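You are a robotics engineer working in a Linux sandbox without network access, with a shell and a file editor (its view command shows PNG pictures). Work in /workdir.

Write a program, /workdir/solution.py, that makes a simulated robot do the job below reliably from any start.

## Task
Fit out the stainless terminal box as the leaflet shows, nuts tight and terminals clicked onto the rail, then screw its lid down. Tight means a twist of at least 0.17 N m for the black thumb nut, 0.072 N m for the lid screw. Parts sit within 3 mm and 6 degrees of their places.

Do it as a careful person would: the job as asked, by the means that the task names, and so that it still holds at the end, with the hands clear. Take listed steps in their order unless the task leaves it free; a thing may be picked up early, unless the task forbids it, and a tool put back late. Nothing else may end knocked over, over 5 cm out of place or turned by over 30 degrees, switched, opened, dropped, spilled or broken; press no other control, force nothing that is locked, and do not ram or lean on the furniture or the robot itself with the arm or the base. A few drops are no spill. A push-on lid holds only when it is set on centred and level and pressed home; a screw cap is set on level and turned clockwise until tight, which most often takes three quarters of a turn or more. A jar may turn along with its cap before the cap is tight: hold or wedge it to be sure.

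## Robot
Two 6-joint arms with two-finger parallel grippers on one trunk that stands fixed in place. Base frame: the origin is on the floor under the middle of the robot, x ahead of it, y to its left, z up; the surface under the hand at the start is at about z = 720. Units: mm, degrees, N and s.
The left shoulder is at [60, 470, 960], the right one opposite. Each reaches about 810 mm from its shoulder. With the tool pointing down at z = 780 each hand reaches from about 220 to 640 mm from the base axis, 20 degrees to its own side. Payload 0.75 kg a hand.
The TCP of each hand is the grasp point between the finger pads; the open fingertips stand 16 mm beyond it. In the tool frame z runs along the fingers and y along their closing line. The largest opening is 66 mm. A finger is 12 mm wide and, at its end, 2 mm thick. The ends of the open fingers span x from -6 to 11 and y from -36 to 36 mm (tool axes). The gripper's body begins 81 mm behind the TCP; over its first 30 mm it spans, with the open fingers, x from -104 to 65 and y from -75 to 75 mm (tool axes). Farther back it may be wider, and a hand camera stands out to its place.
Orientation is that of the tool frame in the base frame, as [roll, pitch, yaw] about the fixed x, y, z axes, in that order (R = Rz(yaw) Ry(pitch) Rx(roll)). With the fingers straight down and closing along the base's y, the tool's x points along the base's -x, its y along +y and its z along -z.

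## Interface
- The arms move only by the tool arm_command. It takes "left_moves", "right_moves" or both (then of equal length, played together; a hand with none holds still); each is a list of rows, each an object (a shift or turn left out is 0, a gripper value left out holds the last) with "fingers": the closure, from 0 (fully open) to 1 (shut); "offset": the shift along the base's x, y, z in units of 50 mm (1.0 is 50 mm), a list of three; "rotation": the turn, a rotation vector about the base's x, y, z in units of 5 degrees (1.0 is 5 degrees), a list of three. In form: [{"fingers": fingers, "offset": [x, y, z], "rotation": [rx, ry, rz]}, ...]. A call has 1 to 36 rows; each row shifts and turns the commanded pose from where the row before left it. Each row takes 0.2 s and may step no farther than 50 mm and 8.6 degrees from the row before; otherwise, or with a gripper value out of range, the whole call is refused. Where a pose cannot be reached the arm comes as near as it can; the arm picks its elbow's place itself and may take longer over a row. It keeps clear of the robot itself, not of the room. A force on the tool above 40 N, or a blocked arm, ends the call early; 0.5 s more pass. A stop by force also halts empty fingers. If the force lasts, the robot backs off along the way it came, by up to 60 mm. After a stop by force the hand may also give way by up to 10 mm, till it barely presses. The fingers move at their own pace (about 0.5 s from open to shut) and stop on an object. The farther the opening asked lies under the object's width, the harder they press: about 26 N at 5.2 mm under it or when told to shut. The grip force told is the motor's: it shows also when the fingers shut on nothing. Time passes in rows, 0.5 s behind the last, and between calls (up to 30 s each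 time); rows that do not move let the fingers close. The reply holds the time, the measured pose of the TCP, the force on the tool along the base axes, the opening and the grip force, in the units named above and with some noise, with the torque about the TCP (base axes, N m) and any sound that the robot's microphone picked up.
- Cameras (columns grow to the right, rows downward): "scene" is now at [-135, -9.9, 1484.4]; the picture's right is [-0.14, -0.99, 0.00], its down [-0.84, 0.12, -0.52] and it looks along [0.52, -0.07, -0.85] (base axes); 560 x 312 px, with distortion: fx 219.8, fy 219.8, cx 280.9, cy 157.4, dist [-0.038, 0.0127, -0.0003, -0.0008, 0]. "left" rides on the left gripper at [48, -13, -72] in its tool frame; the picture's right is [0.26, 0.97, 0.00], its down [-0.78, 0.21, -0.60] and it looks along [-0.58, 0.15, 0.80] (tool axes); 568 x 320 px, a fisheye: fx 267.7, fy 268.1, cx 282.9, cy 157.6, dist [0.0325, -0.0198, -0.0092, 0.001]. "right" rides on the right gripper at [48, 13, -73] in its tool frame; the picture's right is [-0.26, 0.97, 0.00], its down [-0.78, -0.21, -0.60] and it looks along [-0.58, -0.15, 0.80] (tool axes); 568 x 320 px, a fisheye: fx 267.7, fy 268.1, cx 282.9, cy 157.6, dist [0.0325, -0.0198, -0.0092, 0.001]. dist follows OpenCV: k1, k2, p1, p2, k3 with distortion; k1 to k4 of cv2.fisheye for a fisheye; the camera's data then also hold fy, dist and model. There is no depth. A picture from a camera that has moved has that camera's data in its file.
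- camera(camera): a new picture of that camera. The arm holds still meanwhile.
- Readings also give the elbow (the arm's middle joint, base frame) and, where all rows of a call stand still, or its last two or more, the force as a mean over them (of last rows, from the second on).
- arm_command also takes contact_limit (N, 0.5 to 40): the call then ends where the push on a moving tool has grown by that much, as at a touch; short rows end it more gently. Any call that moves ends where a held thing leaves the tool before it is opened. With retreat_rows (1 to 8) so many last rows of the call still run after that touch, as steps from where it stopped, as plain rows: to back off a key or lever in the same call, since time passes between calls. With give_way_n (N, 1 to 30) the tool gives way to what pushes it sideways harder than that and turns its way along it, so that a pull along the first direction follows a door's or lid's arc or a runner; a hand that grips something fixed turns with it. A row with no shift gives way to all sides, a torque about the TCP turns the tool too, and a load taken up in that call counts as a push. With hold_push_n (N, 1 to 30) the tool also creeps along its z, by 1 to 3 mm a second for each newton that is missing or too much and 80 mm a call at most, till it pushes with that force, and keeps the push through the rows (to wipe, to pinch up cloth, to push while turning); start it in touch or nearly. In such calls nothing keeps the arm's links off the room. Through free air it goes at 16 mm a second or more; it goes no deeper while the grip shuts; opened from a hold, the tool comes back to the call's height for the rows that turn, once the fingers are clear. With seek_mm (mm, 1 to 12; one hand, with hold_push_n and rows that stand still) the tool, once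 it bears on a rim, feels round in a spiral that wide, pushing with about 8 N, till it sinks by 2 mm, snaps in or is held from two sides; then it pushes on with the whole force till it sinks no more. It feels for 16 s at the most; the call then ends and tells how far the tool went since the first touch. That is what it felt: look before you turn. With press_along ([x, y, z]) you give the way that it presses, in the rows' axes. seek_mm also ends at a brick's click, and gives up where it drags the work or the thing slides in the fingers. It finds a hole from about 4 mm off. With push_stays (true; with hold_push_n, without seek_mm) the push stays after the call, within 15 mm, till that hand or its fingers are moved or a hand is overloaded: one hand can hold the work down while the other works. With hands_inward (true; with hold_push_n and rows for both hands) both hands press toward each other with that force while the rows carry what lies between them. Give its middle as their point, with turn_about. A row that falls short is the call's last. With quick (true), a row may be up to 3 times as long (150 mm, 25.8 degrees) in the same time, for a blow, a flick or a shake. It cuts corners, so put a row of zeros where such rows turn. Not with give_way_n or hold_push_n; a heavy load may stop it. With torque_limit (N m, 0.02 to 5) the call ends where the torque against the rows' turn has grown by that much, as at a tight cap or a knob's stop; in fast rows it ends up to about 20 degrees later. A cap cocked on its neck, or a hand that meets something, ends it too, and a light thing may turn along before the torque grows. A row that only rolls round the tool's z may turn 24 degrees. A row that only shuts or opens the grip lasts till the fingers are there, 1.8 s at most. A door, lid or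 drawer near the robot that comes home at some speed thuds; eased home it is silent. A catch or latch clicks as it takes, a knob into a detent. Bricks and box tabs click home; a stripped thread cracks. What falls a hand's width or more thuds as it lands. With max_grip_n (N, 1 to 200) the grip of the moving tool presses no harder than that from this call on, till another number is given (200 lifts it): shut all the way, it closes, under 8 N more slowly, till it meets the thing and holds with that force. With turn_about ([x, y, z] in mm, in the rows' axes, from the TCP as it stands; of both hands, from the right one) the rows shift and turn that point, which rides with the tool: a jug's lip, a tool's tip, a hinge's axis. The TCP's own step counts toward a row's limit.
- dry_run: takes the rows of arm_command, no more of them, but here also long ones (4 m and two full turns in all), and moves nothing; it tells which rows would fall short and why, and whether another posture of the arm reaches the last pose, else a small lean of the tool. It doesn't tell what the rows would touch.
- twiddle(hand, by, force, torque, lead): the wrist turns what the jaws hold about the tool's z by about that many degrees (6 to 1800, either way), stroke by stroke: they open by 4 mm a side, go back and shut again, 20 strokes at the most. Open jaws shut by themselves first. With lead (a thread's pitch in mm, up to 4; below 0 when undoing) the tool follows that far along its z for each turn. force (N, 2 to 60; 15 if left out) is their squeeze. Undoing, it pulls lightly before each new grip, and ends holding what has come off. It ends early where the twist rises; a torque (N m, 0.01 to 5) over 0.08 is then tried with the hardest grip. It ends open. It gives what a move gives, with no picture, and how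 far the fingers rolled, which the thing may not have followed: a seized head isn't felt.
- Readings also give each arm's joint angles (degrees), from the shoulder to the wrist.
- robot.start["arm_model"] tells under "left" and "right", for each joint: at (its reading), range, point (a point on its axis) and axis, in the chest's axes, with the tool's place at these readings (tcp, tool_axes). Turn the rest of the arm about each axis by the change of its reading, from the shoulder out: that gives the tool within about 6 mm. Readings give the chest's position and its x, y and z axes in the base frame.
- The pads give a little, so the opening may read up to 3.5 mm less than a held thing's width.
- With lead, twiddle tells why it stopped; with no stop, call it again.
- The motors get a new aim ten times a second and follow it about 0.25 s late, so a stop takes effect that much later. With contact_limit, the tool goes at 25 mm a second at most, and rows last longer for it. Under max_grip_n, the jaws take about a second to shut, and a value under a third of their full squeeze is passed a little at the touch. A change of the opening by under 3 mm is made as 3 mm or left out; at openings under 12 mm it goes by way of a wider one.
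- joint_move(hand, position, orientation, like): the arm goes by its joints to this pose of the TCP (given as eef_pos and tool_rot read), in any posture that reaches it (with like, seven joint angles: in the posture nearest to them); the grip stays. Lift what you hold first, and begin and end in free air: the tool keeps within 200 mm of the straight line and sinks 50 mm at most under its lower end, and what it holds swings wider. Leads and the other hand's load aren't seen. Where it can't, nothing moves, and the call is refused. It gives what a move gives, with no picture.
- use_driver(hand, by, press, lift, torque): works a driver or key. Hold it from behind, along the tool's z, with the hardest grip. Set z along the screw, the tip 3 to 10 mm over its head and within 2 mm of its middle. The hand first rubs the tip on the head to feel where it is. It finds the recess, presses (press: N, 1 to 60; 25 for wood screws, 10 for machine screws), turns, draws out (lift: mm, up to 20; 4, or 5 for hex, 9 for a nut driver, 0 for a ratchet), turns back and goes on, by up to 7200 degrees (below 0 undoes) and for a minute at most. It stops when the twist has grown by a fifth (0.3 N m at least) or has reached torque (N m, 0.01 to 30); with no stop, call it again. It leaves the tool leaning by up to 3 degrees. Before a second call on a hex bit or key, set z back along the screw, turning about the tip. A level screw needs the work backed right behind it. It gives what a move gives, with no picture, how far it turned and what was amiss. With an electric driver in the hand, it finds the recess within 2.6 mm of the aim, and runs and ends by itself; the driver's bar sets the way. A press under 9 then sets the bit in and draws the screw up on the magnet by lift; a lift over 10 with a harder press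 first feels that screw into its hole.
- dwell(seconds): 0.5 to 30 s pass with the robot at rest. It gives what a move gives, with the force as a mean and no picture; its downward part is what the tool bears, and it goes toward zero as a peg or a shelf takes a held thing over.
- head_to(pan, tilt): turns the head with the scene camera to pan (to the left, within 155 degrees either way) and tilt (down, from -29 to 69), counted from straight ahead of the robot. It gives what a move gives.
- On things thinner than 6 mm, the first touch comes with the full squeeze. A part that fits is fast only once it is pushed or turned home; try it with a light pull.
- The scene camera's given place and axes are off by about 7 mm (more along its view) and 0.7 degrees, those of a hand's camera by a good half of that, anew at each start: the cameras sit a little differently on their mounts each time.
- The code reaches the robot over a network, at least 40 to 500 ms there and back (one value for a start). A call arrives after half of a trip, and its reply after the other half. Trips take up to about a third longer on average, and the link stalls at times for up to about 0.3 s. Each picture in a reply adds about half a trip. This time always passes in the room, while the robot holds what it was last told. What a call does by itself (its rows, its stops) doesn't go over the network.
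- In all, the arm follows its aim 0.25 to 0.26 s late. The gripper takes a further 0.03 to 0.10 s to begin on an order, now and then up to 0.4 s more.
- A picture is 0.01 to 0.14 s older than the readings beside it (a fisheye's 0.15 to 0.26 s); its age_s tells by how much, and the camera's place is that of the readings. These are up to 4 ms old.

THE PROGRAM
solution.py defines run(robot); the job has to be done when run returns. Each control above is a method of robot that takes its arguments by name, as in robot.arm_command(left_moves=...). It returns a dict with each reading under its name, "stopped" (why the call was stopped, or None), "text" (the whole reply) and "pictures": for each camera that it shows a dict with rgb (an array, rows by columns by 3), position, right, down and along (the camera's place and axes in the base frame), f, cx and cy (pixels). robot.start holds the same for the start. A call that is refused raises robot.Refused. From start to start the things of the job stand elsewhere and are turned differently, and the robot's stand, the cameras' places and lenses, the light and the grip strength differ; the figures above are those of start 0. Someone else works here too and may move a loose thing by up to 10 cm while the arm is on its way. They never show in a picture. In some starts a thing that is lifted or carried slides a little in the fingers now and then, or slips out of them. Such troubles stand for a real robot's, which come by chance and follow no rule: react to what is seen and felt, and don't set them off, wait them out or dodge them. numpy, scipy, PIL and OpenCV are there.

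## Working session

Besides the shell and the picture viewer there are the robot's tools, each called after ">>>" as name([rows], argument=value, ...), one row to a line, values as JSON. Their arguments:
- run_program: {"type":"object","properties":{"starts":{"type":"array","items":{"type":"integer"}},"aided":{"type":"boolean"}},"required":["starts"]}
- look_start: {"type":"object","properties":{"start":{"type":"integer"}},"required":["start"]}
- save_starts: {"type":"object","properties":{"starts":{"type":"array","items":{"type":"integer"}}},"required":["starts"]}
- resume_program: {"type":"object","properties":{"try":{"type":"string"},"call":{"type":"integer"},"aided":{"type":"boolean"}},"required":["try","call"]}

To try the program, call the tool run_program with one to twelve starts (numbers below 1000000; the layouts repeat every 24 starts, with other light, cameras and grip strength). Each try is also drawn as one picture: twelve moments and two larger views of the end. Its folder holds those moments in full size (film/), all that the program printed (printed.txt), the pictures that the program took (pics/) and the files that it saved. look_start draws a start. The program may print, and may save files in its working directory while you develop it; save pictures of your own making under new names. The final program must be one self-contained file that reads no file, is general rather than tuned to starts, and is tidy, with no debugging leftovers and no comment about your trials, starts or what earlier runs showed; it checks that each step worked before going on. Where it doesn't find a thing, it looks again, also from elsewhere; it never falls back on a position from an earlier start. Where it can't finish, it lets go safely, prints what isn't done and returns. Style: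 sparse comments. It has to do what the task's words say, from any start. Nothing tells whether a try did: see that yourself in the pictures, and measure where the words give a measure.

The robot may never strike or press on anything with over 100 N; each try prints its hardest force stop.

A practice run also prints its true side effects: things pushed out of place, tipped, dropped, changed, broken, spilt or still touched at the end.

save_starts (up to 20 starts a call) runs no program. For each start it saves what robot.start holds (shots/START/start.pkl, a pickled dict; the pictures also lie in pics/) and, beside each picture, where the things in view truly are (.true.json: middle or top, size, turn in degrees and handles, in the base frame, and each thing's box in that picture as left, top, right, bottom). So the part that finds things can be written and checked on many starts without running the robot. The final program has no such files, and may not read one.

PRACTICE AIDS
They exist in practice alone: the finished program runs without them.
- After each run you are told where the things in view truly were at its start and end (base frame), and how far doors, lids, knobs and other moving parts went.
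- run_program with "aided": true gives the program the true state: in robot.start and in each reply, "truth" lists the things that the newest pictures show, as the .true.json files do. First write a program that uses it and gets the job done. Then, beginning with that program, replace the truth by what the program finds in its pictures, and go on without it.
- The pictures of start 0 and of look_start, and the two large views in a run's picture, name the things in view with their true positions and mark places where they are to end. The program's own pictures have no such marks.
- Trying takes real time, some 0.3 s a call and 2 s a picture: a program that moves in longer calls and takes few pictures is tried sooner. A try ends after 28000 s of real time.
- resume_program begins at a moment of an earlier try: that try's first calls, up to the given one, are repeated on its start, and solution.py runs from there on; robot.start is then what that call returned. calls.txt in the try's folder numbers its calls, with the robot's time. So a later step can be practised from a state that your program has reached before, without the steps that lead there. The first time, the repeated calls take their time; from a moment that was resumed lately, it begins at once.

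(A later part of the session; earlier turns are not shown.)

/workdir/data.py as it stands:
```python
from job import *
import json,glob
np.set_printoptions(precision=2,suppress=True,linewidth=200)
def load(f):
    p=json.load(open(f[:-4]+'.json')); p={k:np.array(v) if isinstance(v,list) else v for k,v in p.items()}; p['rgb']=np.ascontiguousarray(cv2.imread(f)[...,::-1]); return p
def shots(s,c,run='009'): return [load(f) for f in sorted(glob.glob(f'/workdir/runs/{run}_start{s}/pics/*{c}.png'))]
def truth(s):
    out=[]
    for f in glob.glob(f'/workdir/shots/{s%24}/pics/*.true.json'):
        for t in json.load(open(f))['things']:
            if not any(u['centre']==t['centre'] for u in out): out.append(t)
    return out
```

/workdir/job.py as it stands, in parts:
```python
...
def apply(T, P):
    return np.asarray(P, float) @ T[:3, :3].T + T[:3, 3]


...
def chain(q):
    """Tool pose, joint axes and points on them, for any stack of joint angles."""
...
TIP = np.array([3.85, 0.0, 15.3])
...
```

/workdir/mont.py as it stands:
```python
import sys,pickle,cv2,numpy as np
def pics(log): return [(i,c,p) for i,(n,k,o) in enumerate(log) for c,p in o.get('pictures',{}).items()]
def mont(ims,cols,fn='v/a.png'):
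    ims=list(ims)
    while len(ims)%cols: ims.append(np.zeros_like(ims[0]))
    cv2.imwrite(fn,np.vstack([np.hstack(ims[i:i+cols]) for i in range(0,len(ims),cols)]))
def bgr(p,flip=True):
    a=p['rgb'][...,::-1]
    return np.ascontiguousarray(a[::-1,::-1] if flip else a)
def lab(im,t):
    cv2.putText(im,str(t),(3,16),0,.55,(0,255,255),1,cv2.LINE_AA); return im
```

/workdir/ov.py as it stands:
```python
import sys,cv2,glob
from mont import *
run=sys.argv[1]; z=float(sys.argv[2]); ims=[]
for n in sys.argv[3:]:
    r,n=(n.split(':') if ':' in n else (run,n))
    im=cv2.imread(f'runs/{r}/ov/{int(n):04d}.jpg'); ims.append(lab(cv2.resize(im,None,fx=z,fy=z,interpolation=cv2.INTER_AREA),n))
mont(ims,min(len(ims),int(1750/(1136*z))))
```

```bash
cd /workdir && grep -h "PRESS\|FEEL" runs/013_start5/log.txt | cut -d' ' -f3- | sed 's/tau \[[^]]*\]//; s/w 2.* g [0-9.]* //' | cut -c1-150; cat > k4.py <<'EOF'
from dev import *
np.set_printoptions(precision=2,suppress=True,linewidth=200,sign=' ',floatmode='fixed')
import re
for s in (4,5):
    ns=[int(l.split()[0]) for l in open(f'runs/013_start{s}/log.txt') if 'FEEL' in l]
    R={r[0]:r for r in pickle.load(open(f'runs/013_start{s}/rec.pkl','rb'))}
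    groups=np.split(ns,np.flatnonzero(np.diff(ns)>1)+1)
    for g in groups:
        X=[];Y=[]
        for n in g:
            _,side,q0,aim,q,sag,lag,F,M,w,op,load,k=R[n]; T,ax,pt=chain(q)
            X.append(aim-q-sag); Y.append(-(np.cross(ax,T[:3,3]-pt)@np.array(F)/1000+ax@np.array(M)))
        X=np.array(X);Y=np.array(Y); print(s,len(g),'K',np.array([np.polyfit(X[:,j],Y[:,j],1)[0] for j in range(6)]),'r',np.array([np.corrcoef(X[:,j],Y[:,j])[0,1] for j in range(6)]),'span',np.ptp(X,axis=0))
EOF
python k4.py
```

```text
PRESS 0 0 [36.4 56.2 55.3 0.1 68.4 -3.7]
   FEEL press 0 w 0.0 g 22.8 F [-2.5 -2.6 0.9]  lag [0.00 -0.06 0.15 -0.01 -0.18 -0.16] tip [509.8 -139.6 720.3]
   FEEL press 2 w 0.0 g 22.6 F [5.1 4.4 -0.5]  lag [-0.01 -0.24 0.75 0.00 -0.30 -0.30] tip [509.7 -139.6 720.3]
   FEEL press 4 w 0.0 g 22.9 F [0.6 -0.1 4.7]  lag [0.00 0.36 0.77 -0.00 -0.11 0.00] tip [509.7 -139.7 720.3]
   FEEL press 6 w 0.0 g 23.0 F [-6.6 -5.2 17.2]  lag [0.01 1.87 1.01 0.01 -0.67 -0.00] tip [509.9 -139.6 720.2]
   FEEL press 8 w 0.0 g 23.3 F [3.8 3.0 13.5]  lag [0.01 0.98 2.02 0.01 -0.93 -0.00] tip [509.9 -139.7 720.2]
   FEEL press 10 w 0.0 g 23.2 F [-2.1 -0.8 14.6]  lag [0.02 1.80 1.63 -0.04 -0.32 0.02] tip [509.8 -139.7 720.3]
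   FEEL press 12 w 0.0 g 23.0 F [4.1 3.4 18.2]  lag [0.04 2.33 1.81 -0.09 -0.31 0.05] tip [509.8 -139.8 720.3]
   FEEL press 14 w 0.0 g 23.2 F [-3.5 -3.1 29.2]  lag [0.21 4.29 1.96 -0.15 -0.25 0.31] tip [509.8 -139.8 720.4]
   FEEL press 10 w 0.0 g 23.7 F [4.4 3.4 25.3]  lag [0.01 3.27 1.52 -0.00 -0.13 0.01] tip [509.8 -139.8 720.3]
   FEEL press 6 w 0.0 g 23.2 F [-0.6 -1.0 18.4]  lag [0.04 2.24 1.08 -0.11 -0.08 -0.01] tip [509.8 -139.6 720.2]
   FEEL press 2 w 0.0 g 23.1 F [-5.0 -4.7 7.2]  lag [0.24 0.91 0.78 -0.25 -0.41 0.09] tip [509.8 -139.7 720.3]
PRESS 35 0 [28.5 34.7 112.5 -7.3 67.7 -6.8]
   FEEL press 0 w 0.0 g 23.0 F [1.1 1.4 4.2]  lag [-0.06 -0.01 0.03 -0.00 -0.11 -0.07] tip [298.2 -370.1 726.7]
   FEEL press 2 w 0.0 g 22.6 F [-1.4 -0.8 8.8]  lag [-0.25 0.48 0.07 0.14 -0.64 -0.32] tip [298.2 -370.1 726.7]
   FEEL press 4 w 0.0 g 22.5 F [3.4 0.5 16.7]  lag [-0.17 0.97 0.50 0.19 -1.05 -0.04] tip [298.2 -370.2 726.7]
   FEEL press 6 w 0.0 g 23.3 F [2.8 2.5 22.9]  lag [0.03 1.42 0.48 -0.01 -1.38 -0.26] tip [298.2 -370.2 726.6]
   FEEL press 8 w 0.0 g 23.4 F [-1.9 -1.0 26.8]  lag [0.03 1.65 0.17 0.07 -1.77 0.34] tip [298.3 -370.2 726.6]
   FEEL press 10 w 0.0 g 23.0 F [-1.0 -0.4 30.6]  lag [0.24 1.86 0.24 0.14 -2.22 0.20] tip [298.3 -370.3 726.6]
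PRESS 35 90 [34.9 34.2 113.6 -33.1 59.2 -31.1]
   FEEL press 0 w 0.0 g 23.3 F [1.0 2.7 2.1]  lag [-0.02 -0.06 0.12 -0.09 -0.20 0.04] tip [371.7 -378.9 728.1]
   FEEL press 2 w 0.0 g 23.5 F [4.1 1.9 -0.4]  lag [-0.06 -0.45 0.53 0.13 -0.60 0.28] tip [371.6 -378.8 728.0]
   FEEL press 4 w 0.0 g 23.4 F [1.4 0.2 11.9]  lag [-0.24 1.15 0.57 0.75 -0.90 -0.24] tip [371.7 -378.9 728.0]
   FEEL press 6 w 0.0 g 22.8 F [-0.6 -0.2 18.4]  lag [-0.21 1.52 0.43 1.01 -1.26 -0.51] tip [371.7 -379.0 728.0]
   FEEL press 8 w 0.0 g 23.0 F [1.6 1.2 21.4]  lag [-0.03 1.81 0.70 1.05 -1.59 -0.49] tip [371.7 -379.0 728.0]
   FEEL press 10 w 0.0 g 23.3 F [1.0 -0.2 24.9]  lag [0.05 2.10 0.68 1.54 -1.88 -0.19] tip [371.8 -379.1 727.9]
   FEEL press 12 w 0.0 g 23.0 F [2.3 0.4 29.9]  lag [0.27 2.38 0.86 1.50 -2.23 0.15] tip [371.7 -379.1 727.9]
   FEEL press 14 w 0.0 g 23.1 F [3.0 0.0 34.4]  lag [0.30 2.70 0.85 1.82 -2.46 -0.48] tip [371.7 -379.2 727.9]
PRESS -35 45 [29.1 42.1 93.2 54.3 24.6 -82.2]
   FEEL press 0 w 0.0 g 22.9 F [2.1 0.9 -1.1]  lag [0.00 -0.05 0.13 0.08 -0.05 -0.19] tip [511.4 -137.6 721.2]
   FEEL press 2 w 0.0 g 23.3 F [6.5 3.9 -1.4]  lag [0.01 -0.12 0.57 0.03 -0.15 -0.14] tip [510.6 -138.4 721.2]
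   FEEL press 4 w 0.0 g 22.4 F [-6.3 -5.8 13.5]  lag [0.04 1.79 -0.18 -0.98 0.07 0.73] tip [510.6 -138.4 721.1]
   FEEL press 6 w 0.0 g 22.7 F [-5.8 -4.5 15.0]  lag [0.27 2.24 0.36 -0.47 -0.15 0.29] tip [510.6 -138.5 721.1]
   FEEL press 8 w 0.0 g 23.3 F [-1.0 -0.6 20.1]  lag [0.33 2.74 1.40 -0.84 -0.49 0.23] tip [510.6 -138.6 721.1]
   FEEL press 10 w 0.0 g 23.8 F [-2.5 -3.4 24.9]  lag [0.32 3.25 1.64 -1.14 -0.42 0.40] tip [510.7 -138.6 721.1]
   FEEL press 12 w 0.0 g 22.7 F [-2.2 -1.9 29.3]  lag [0.34 3.76 1.89 -1.47 -0.48 0.44] tip [510.7 -138.6 721.2]
   FEEL press 14 w 0.0 g 23.1 F [-1.7 -1.4 30.7]  lag [0.24 4.29 2.27 -0.65 -0.38 -0.86] tip [510.7 -138.7 721.2]
4 11 K [ 1.00  3.13  3.05 -0.04  0.16 -0.13] r [ 0.04  0.96  0.80 -0.07  0.04 -0.06] span [ 0.03  4.34  1.49  0.22  0.66  0.03]
4 8 K [ 0.42  2.54  2.82  0.51  2.57  4.39] r [ 0.18  0.96  0.92  0.64  0.92  0.46] span [ 0.20  2.32  1.19  0.40  2.04  0.01]
4 7 K [ 2.52  4.22  3.95  1.04  1.67  0.08] r [ 0.86  1.00  0.99  0.96  1.00  0.32] span [ 0.24  2.14  0.77  1.22  2.22  0.52]
4 8 K [ 0.93  3.67  4.40  1.00 -1.98  0.10] r [ 0.36  0.95  0.97  0.94 -0.31  0.34] span [ 0.60  4.08  2.05  3.14  0.38  0.73]
5 11 K [ 1.65  3.63  4.04 -0.41  0.37  0.12] r [ 0.53  0.95  0.82 -0.40  0.09  0.38] span [ 0.25  4.54  1.87  0.26  0.85  0.61]
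5 6 K [-0.34  3.60  4.06  2.07  1.80  0.18] r [-0.36  0.98  0.81  0.82  0.99  0.73] span [ 0.49  1.86  0.47  0.19  2.11  0.66]
5 8 K [ 0.68  3.25  3.36  0.93  1.80  0.17] r [ 0.37  0.98  0.89  0.95  0.96  0.79] span [ 0.54  3.16  0.74  1.91  2.26  0.79]
5 8 K [-0.87  3.79  3.33  0.51  0.42  0.01] r [-0.50  0.98  0.99  0.57  0.18  0.20] span [ 0.34  4.41  2.45  1.54  0.55  1.59]
```

```bash
cd /workdir && cat > k5.py <<'EOF'
from dev import *
import glob
np.set_printoptions(precision=2,suppress=True,linewidth=200,sign=' ',floatmode='fixed')
def weight(q):
    T, axes, points = chain(q)
    masses = [(1, 0.8, 0.3 * points[1] + 0.7 * points[2]), (2, 0.74, 0.45 * points[2] + 0.55 * points[3]),(4, 0.3, apply(T, (0, 0, -150))), (5, 0.6, apply(T, (-24, 0, -100)))]
    return sum(m * np.cross(axes, c - points)[:, 2] * (np.arange(6) <= j) for j, m, c in masses) * 9.81e-3, np.cross(axes, apply(T,TIP) - points)[:,2]*9.81e-3
for d in sorted(glob.glob('runs/01[12]_start*/rec.pkl')):
    R=pickle.load(open(d,'rb'))
    for side in ('left','right'):
        r=[x for x in R if x[1]==side and x[0]>4 and (x[12]>2)]
        out=''
        for j in (1,2,4):
            X=[];Y=[];L=[]
            for n,_,q0,aim,q,sag,lag,F,M,w,op,load,k in r:
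                res=(aim-q-sag)[j]
                if abs(q-q0)[j]>1.5 and (k>8 or np.sign(res)==np.sign((q-q0)[j]) or j==4):
                    G,A=weight(q); way=np.sign(res) if k>8 else np.sign((q-q0)[j])
                    (X if load<.1 else L).append((G[j],way,(aim-q)[j]) if load<.1 else (G[j],way,(aim-q)[j],A[j],load))
            if len(X)<7: continue
            X=np.array(X); p=np.linalg.lstsq(X[:,:2],X[:,2],rcond=None)[0]; e=X[:,2]-X[:,:2]@p
            out+=f' | J{j+1} n{len(X)} {p} e{e.std():.2f}'
            if L and j<3:
                L=np.array(L); out+=f' load{L[0,4]}:'+str((L[:,2]-L[:,:2]@p)/L[:,3]*3.7)
        if out: print(d[5:16],side[0],out)
EOF
python k5.py
```

```text
011_start0/ r  | J2 n19 [ 0.15  0.60] e0.18 | J3 n15 [ 0.16  0.40] e0.15 | J5 n16 [ 0.71  0.06] e0.13
011_start11 r  | J2 n15 [ 0.12  0.67] e0.32 | J3 n13 [ 0.18  0.48] e0.39 | J5 n15 [-0.35  0.30] e0.23
011_start4/ l  | J2 n14 [ 0.15  0.78] e0.21 load0.3:[ 0.50] | J3 n11 [ 0.13  0.48] e0.32 load0.3:[-0.59  0.16] | J5 n13 [ 0.39  0.11] e0.19
011_start4/ r  | J2 n42 [ 0.13  0.72] e0.18 | J3 n19 [ 0.12  0.41] e0.16 | J5 n40 [ 0.83  0.09] e0.21
011_start7/ l  | J2 n13 [ 0.14  0.61] e0.25 | J3 n11 [ 0.20  0.49] e0.22 | J5 n12 [ 0.14  0.22] e0.18
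011_start7/ r  | J2 n14 [ 0.14  0.57] e0.27 | J3 n15 [ 0.10  0.38] e0.40 | J5 n15 [ 0.60  0.16] e0.19
012_start10 l  | J2 n20 [ 0.11  0.56] e0.38 load0.3:[ 0.67] | J3 n16 [ 0.16  0.54] e0.38 load0.3:[-0.34] | J5 n22 [ 0.57  0.13] e0.27
012_start10 r  | J2 n10 [ 0.09  0.51] e0.38 | J3 n10 [ 0.21  0.51] e0.51
012_start11 r  | J2 n22 [ 0.11  0.56] e0.48 | J3 n20 [ 0.09  0.52] e0.50 | J5 n24 [-0.01  0.01] e0.39
012_start3/ r  | J2 n7 [ 0.15  0.64] e0.17 | J3 n7 [ 0.16  0.32] e0.22
012_start4/ l  | J2 n14 [ 0.13  0.69] e0.16 load0.3:[ 0.15] | J3 n12 [ 0.13  0.57] e0.19 load0.3:[-0.18] | J5 n15 [ 0.50  0.06] e0.21
012_start4/ r  | J2 n15 [ 0.13  0.56] e0.36 | J3 n14 [ 0.17  0.57] e0.22 | J5 n14 [ 0.30  0.12] e0.14
012_start6/ l  | J2 n14 [ 0.12  0.59] e0.21 load0.15:[ 0.45  0.40  0.46 -0.25 -0.02] | J3 n12 [ 0.16  0.35] e0.24 load0.15:[ 0.53] | J5 n14 [ 0.34  0.11] e0.14
012_start6/ r  | J2 n16 [ 0.14  0.61] e0.21 | J3 n15 [ 0.14  0.44] e0.20 | J5 n15 [ 0.47  0.26] e0.19
012_start8/ r  | J2 n30 [ 0.12  0.72] e0.32 | J3 n21 [ 0.19  0.50] e0.58 | J5 n28 [ 0.16  0.17] e0.22
```

```bash
cd /workdir && ls runs/012_start8/film runs/012_start8/ov | tr '\n' ' '; python - <<'EOF'
import cv2,glob
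from mont import *
f=sorted(glob.glob('runs/012_start8/film/*'))
a=cv2.imread(f[-1]); b=cv2.imread(f[-2]); print(f[-2:],a.shape,b.shape)
mont([cv2.resize(x,(860,int(860*x.shape[0]/x.shape[1]))) for x in (a,b)],2)
EOF
```

```text
runs/012_start8/film: 00_0s.png 01_20s.png 02_36s.png 03_55s.png 04_81s.png 05_100s.png 06_117s.png 07_156s.png 08_175s.png 09_216s.png 10_244s.png 11_285s.png  runs/012_start8/ov: 0008.jpg 0010.jpg 0012.jpg 0015.jpg 0017.jpg 0019.jpg 0021.jpg 0023.jpg 0025.jpg 0027.jpg 0029.jpg 0031.jpg 0033.jpg 0035.jpg 0037.jpg 0039.jpg 0043.jpg 0046.jpg 0048.jpg 0057.jpg 0064.jpg 0078.jpg 0081.jpg 0095.jpg 0102.jpg 0112.jpg 0119.jpg 0127.jpg ['runs/012_start8/film/10_244s.png', 'runs/012_start8/film/11_285s.png'] (400, 640, 3) (400, 640, 3)
```

View /workdir/runs/012_start8/film.png

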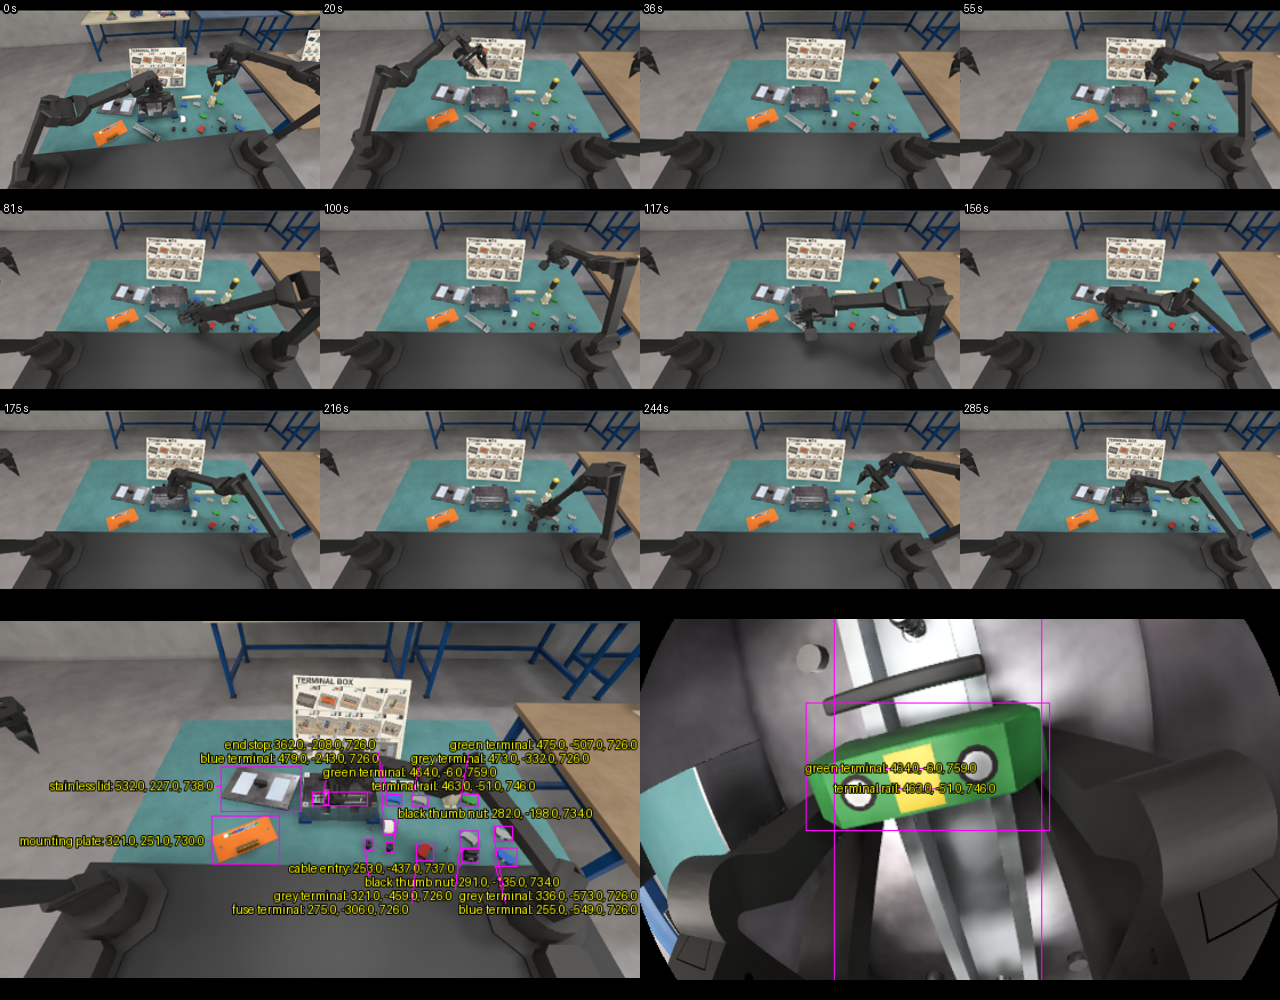

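```bash
cd /workdir && python ov.py 012_start3 0.75 17 28 012_start4:81 012_start11:87
```

```text
(no output)
```

View /workdir/v/a.png

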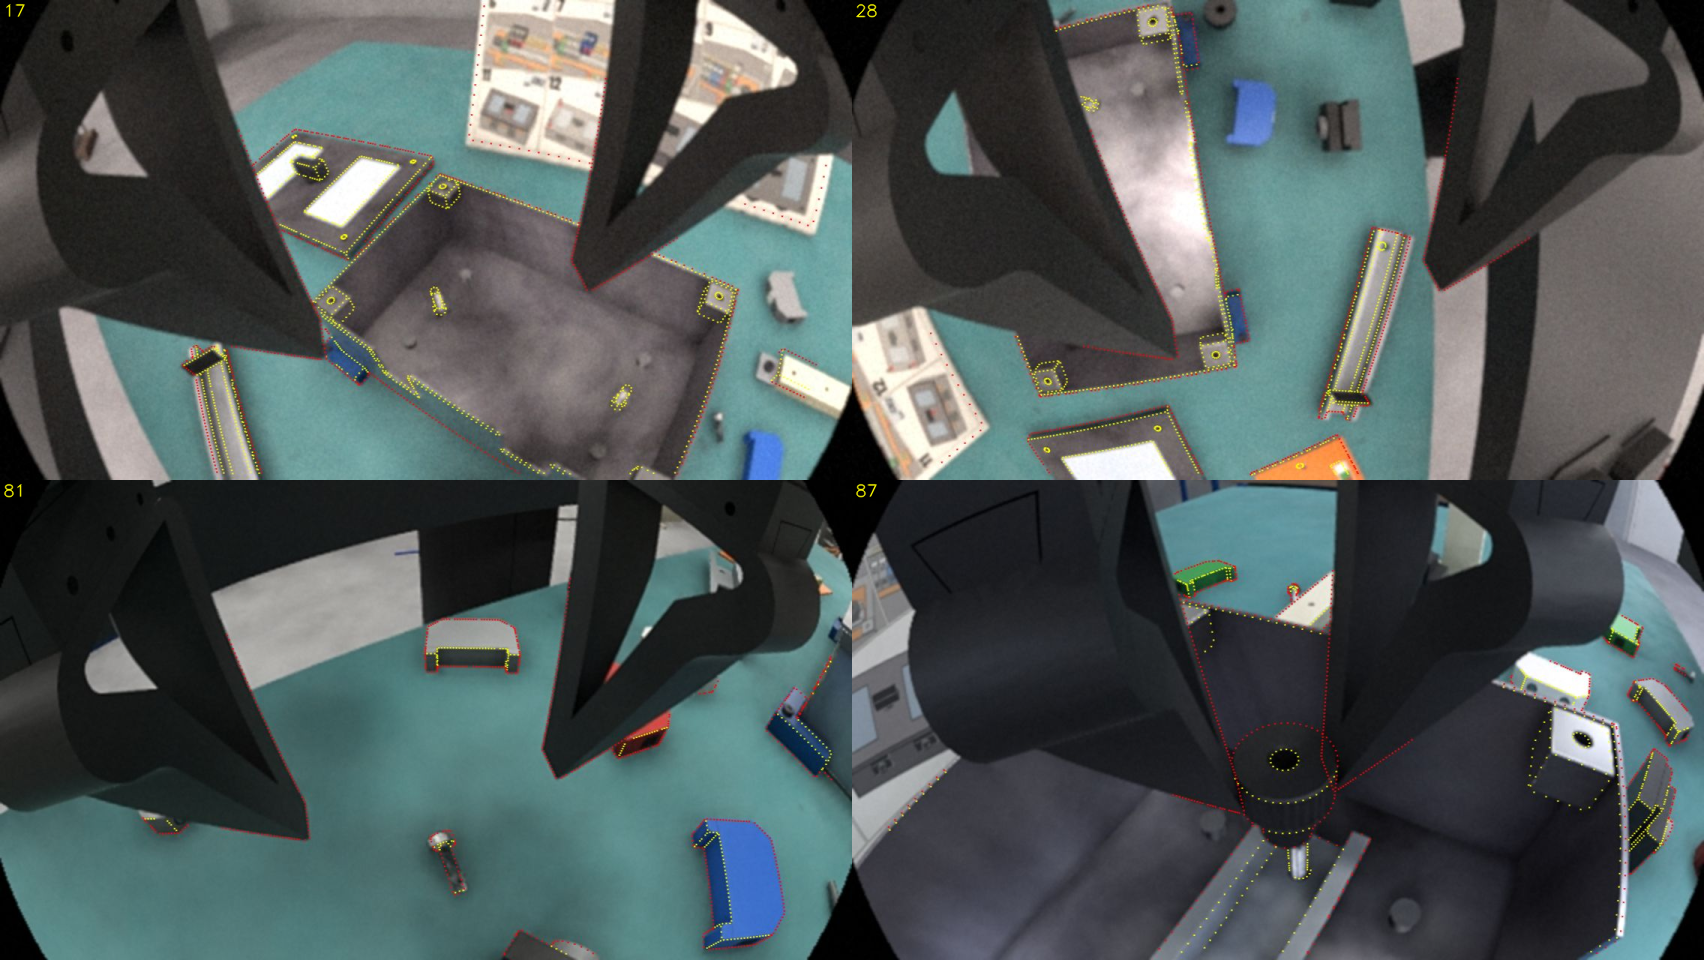

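```bash
cd /workdir && ls && wc -l src/*.py harness.py exp.py && cat src/a_geom.py src/b_kin.py
```

```text
__pycache__
a_geom.py
ba.py
ba0.pkl
ba1.pkl
ba2.pkl
build.sh
c1.py
cal1.py
cal2.py
data.py
dev.py
ed.py
exp.py
exp2.py
f0.py
f1.py
f2.py
f3.py
fing.pkl
g1.py
g2.py
g3.py
harness.py
id1.py
id2.py
id3.py
id4.py
job.py
k1.py
k2.py
k3.py
k4.py
k5.py
kin0.py
leaf.pkl
mont.py
ov.py
p1.py
p2.py
p3.py
p4.py
pics
r1.py
r2.py
r3.py
runs
s1.py
s1b.py
s2.py
shapes0.py
shots
solution.py
src
start0
t1.py
t2.py
t3.py
t4.py
t5.py
t6.py
t7.py
t8.py
t9.py
v
xlib.py
  182 src/a_geom.py
   71 src/b_kin.py
  134 src/c_parts.py
  114 src/d_belief.py
  221 src/e_arm.py
  319 src/f_see.py
  174 src/g_scene.py
  232 src/h_plan.py
  208 src/i_hand.py
   81 src/j_job.py
  100 harness.py
   84 exp.py
 1920 total
from functools import cached_property, lru_cache

import cv2
import numpy as np
from scipy import ndimage
from scipy.spatial import ConvexHull
from scipy.spatial.transform import Rotation

TABLE = 720.0
EX, EY, EZ = np.eye(3)


# ---------------------------------------------------------------- poses

def unit(v):
    v = np.asarray(v, float)
    return v / np.maximum(np.linalg.norm(v, axis=-1, keepdims=True), 1e-12)


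def turn(v):
    """Rotation matrix of a rotation vector in degrees."""
    return cv2.Rodrigues(np.radians(np.asarray(v, float)))[0]


def turn_of(R):
    return Rotation.from_matrix(R).as_rotvec(degrees=True)


def pose(p=(0, 0, 0), R=None):
    T = np.eye(4)
    T[:3, 3] = p
    if R is not None:
        T[:3, :3] = R
    return T


def shift(x=0.0, y=0.0, z=0.0):
    return pose((x, y, z))


def spin(x=0.0, y=0.0, z=0.0):
    return pose(R=turn((x, y, z)))


def inv(T):
    return pose(-T[:3, :3].T @ T[:3, 3], T[:3, :3].T)


def apply(T, P):
    return np.asarray(P, float) @ T[:3, :3].T + T[:3, 3]


def nudge(T, d):
    """Shift by d[:3] and turn by d[3:] about the pose's own origin, in base axes."""
    return pose(T[:3, 3] + d[:3], turn(d[3:]) @ T[:3, :3])


def gap(A, B):
    """The nudge that takes B to A."""
    return np.r_[A[:3, 3] - B[:3, 3], turn_of(A[:3, :3] @ B[:3, :3].T)]


def heading(v):
    return np.degrees(np.arctan2(v[1], v[0]))


def wrap(a, period=360.0):
    return (a + period / 2) % period - period / 2


# ---------------------------------------------------------------- solids

class Solid:
    """A convex body with its sharp edges; round ones also know their axis."""

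    def __init__(self, points, edges=()):
        self.points = np.asarray(points, float)
        self.edges = np.asarray(edges, int).reshape(-1, 2)
        self.barrel = None
        planes = ConvexHull(self.points).equations
        self.planes = planes[np.unique(planes.round(4) + 0.0, axis=0, return_index=True)[1]]


def arrange(points, axes):
    return np.asarray(points, float)[..., [axes.index(a) for a in "xyz"]]


def prism(outline, lo, hi, axes="xyz"):
    n = len(outline)
    points = [(u, v, w) for w in (lo, hi) for u, v in outline]
    edges = [e for i in range(n) for e in ((i, (i + 1) % n), (n + i, n + (i + 1) % n), (i, n + i))]
    return Solid(arrange(points, axes), edges)


def block(x0, x1, y0, y1, z0, z1):
    return prism([(x0, y0), (x1, y0), (x1, y1), (x0, y1)], z0, z1)


def circle(u, v, r, n=16):
    a = (np.arange(n) + 0.5) * 2 * np.pi / n
    r = r * (1 + 3.3 / n ** 2)
    return np.c_[u + r * np.cos(a), v + r * np.sin(a)]


def cylinder(u, v, r, lo, hi, axes="xyz", n=16):
    s = prism(circle(u, v, r, n), lo, hi, axes)
    s.edges = s.edges[np.abs(s.edges[:, 0] - s.edges[:, 1]) != n]
    s.barrel = (arrange((u, v, lo), axes), arrange((u, v, hi), axes), r)
    return s


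def decal(outline, w, axes="xyz"):
    return arrange([(u, v, w) for u, v in outline], axes)


def rect(u0, u1, v0, v1):
    return [(u0, v0), (u1, v0), (u1, v1), (u0, v1)]


class Model:
    """A rigid part: convex solids, flat marks on them, and points along all its edges."""

    def __init__(self, solids, marks=(), step=2.0):
        self.solids = solids
        self.planes = np.concatenate([s.planes for s in solids])
        self.first = np.cumsum([0] + [len(s.planes) for s in solids[:-1]])
        self.corners = np.concatenate([s.points for s in solids])
        self.middle = (self.corners.min(0) + self.corners.max(0)) / 2
        self.radius = np.linalg.norm(self.corners - self.middle, axis=1).max()
        lines = [(s.points[a], s.points[b], True) for s in solids for a, b in s.edges]
        lines += [(p[i - 1], p[i], False) for p in marks for i in range(len(p))]
        ends = np.array([l[:2] for l in lines]).reshape(-1, 2, 3)
        count = np.maximum(1, np.linalg.norm(ends[:, 1] - ends[:, 0], axis=1) // step).astype(int)
        line = np.repeat(np.arange(len(lines)), count)
        frac = np.concatenate([(np.arange(c) + 0.5) / c for c in count] + [[]])
        along = ends[line, 1] - ends[line, 0]
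        P, T = ends[line, 0] + along * frac[:, None], unit(along)
        keep = ~np.array([l[2] for l in lines], bool)[line] | self.creased(P, T)
        self.P, self.T = P[keep], T[keep]

    def depth(self, P):
        """Signed distance to the surface, negative inside (a lower bound outside)."""
        d = P @ self.planes[:, :3].T + self.planes[:, 3]
        return np.maximum.reduceat(d, self.first, axis=1).min(1)

    def creased(self, P, T):
        u = unit(np.cross(T, (0.31, 0.57, 0.76)))
        v = np.cross(T, u)
        inside = sum((self.depth(P + 0.05 * (np.cos(a) * u + np.sin(a) * v)) < 0).astype(int)
                     for a in np.arange(24) * np.pi / 12)
        return (inside != 12) & (inside != 24)

    def entry(self, eye, rays):
        """How far along each ray the part begins (inf: missed)."""
        out = np.full(len(rays), np.inf)
        to = self.middle - eye
        near = np.linalg.norm(np.cross(unit(rays), to), axis=1) < self.radius
        if near.any():
            slope = rays[near] @ self.planes[:, :3].T
            slope[np.abs(slope) < 1e-9] = 1e-9
            t = -(self.planes[:, :3] @ eye + self.planes[:, 3]) / slope
            t_in = np.maximum.reduceat(np.where(slope < 0, t, 0), self.first, axis=1)
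            t_out = np.minimum.reduceat(np.where(slope > 0, t, np.inf), self.first, axis=1)
            out[near] = np.where(t_in < t_out - 1e-4, t_in, np.inf).min(1)
        return out

    def limbs(self, eye):
        """Points on the outlines of the round solids, as seen from eye."""
        P, T = [np.zeros((0, 3))], [np.zeros((0, 3))]
        for s in self.solids:
            if s.barrel:
                a, b, r = s.barrel
                axis = unit(b - a)
                e = eye - a - axis * ((eye - a) @ axis)
                c = r / max(np.linalg.norm(e), 1e-6)
                if c < 0.5:
                    n = int(min(12, max(1, np.linalg.norm(b - a) // 1.5)))
                    for side in (-1, 1):
                        out = c * unit(e) + side * np.sqrt(1 - c * c) * np.cross(axis, unit(e))
                        P.append(a + r * out + np.outer((np.arange(n) + 0.5) / n, b - a))
                        T.append(np.tile(axis, (n, 1)))
        return np.concatenate(P), np.concatenate(T)


# ---------------------------------------------------------------- arm kinematics, in the shoulder's frame

UPPER_ARM, FOREARM, HAND = np.array([59.55, 0.0, 300.0]), 300.0, 199.8
CRANK = np.degrees(np.arctan2(UPPER_ARM[0], UPPER_ARM[2]))
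JOINT_AXES = (2, 1, 1, 2, 1, 2)
JOINT_LOW = np.array([-110, -60, CRANK + 14, -125, 16, -166])
JOINT_HIGH = np.array([110, 67, 150, 125, 119, 166])


def rotations(axis, degrees):
    a = np.radians(degrees)
    R = np.zeros(np.shape(a) + (3, 3))
    i, j = (axis + 1) % 3, (axis + 2) % 3
    R[..., axis, axis] = 1
    R[..., i, i] = R[..., j, j] = np.cos(a)
    R[..., j, i] = np.sin(a)
    R[..., i, j] = -R[..., j, i]
    return R


def chain(q):
    """Tool pose, joint axes and points on them, for any stack of joint angles."""
    R, p = np.eye(3), np.zeros(q.shape[:-1] + (3,))
    axes, points = [], []
    for j, link in enumerate((0 * EZ, UPPER_ARM, FOREARM * EZ, 0 * EZ, 0 * EZ, HAND * EZ)):
        R = R @ rotations(JOINT_AXES[j], q[..., j])
        axes.append(R[..., JOINT_AXES[j]])
        points.append(p)
        p = p + R @ link
    T = np.zeros(q.shape[:-1] + (4, 4))
    T[..., :3, :3], T[..., :3, 3], T[..., 3, 3] = R, p, 1
    return T, np.stack(axes, -2), np.stack(points, -2)


def forward(q):
    return chain(q)[0]


def backward(T):
    """Joint angles, elbow up, for any stack of tool poses; the elbow's is nan out of reach."""
    R = T[..., :3, :3]
    w = T[..., :3, 3] - HAND * R[..., 2]
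    r, a = np.hypot(w[..., 0], w[..., 1]), np.linalg.norm(UPPER_ARM)
    c = (r ** 2 + w[..., 2] ** 2 - a ** 2 - FOREARM ** 2) / (2 * a * FOREARM)
    bend = np.arccos(np.clip(c, -1, 1))
    waist = np.degrees(np.arctan2(w[..., 1], w[..., 0]))
    shoulder = np.degrees(np.arctan2(r, w[..., 2]) - np.arctan2(FOREARM * np.sin(bend), a + FOREARM * np.cos(bend))) - CRANK
    elbow = np.degrees(bend) + CRANK
    M = np.swapaxes(rotations(2, waist) @ rotations(1, shoulder + elbow), -1, -2) @ R
    wrist = np.degrees([np.arctan2(M[..., 1, 2], M[..., 0, 2]), np.arccos(np.clip(M[..., 2, 2], -1, 1)),
                        np.arctan2(M[..., 2, 1], -M[..., 2, 0])])
    return np.stack([waist, shoulder, np.where(c <= 1, elbow, np.nan), *wrist], -1)


def joint_jacobian(q):
    """Nudge of the tool per degree of each joint."""
    T, axes, points = chain(q)
    return np.r_[np.radians(np.cross(axes, T[:3, 3] - points)).T, axes.T]


def within_range(q, slack=0.0):
    return ((q > JOINT_LOW - slack) & (q < JOINT_HIGH + slack)).all(-1)


def refine(q, T, sigma):
    """Rounded joint readings made finer by a reading of the tool's pose."""
    w = 1 / np.repeat(sigma, 3)
    A = np.r_[joint_jacobian(q) * w[:, None], np.eye(6) / 0.04]
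    return q + np.linalg.lstsq(A, np.r_[gap(T, forward(q)) * w, np.zeros(6)], rcond=None)[0]
```

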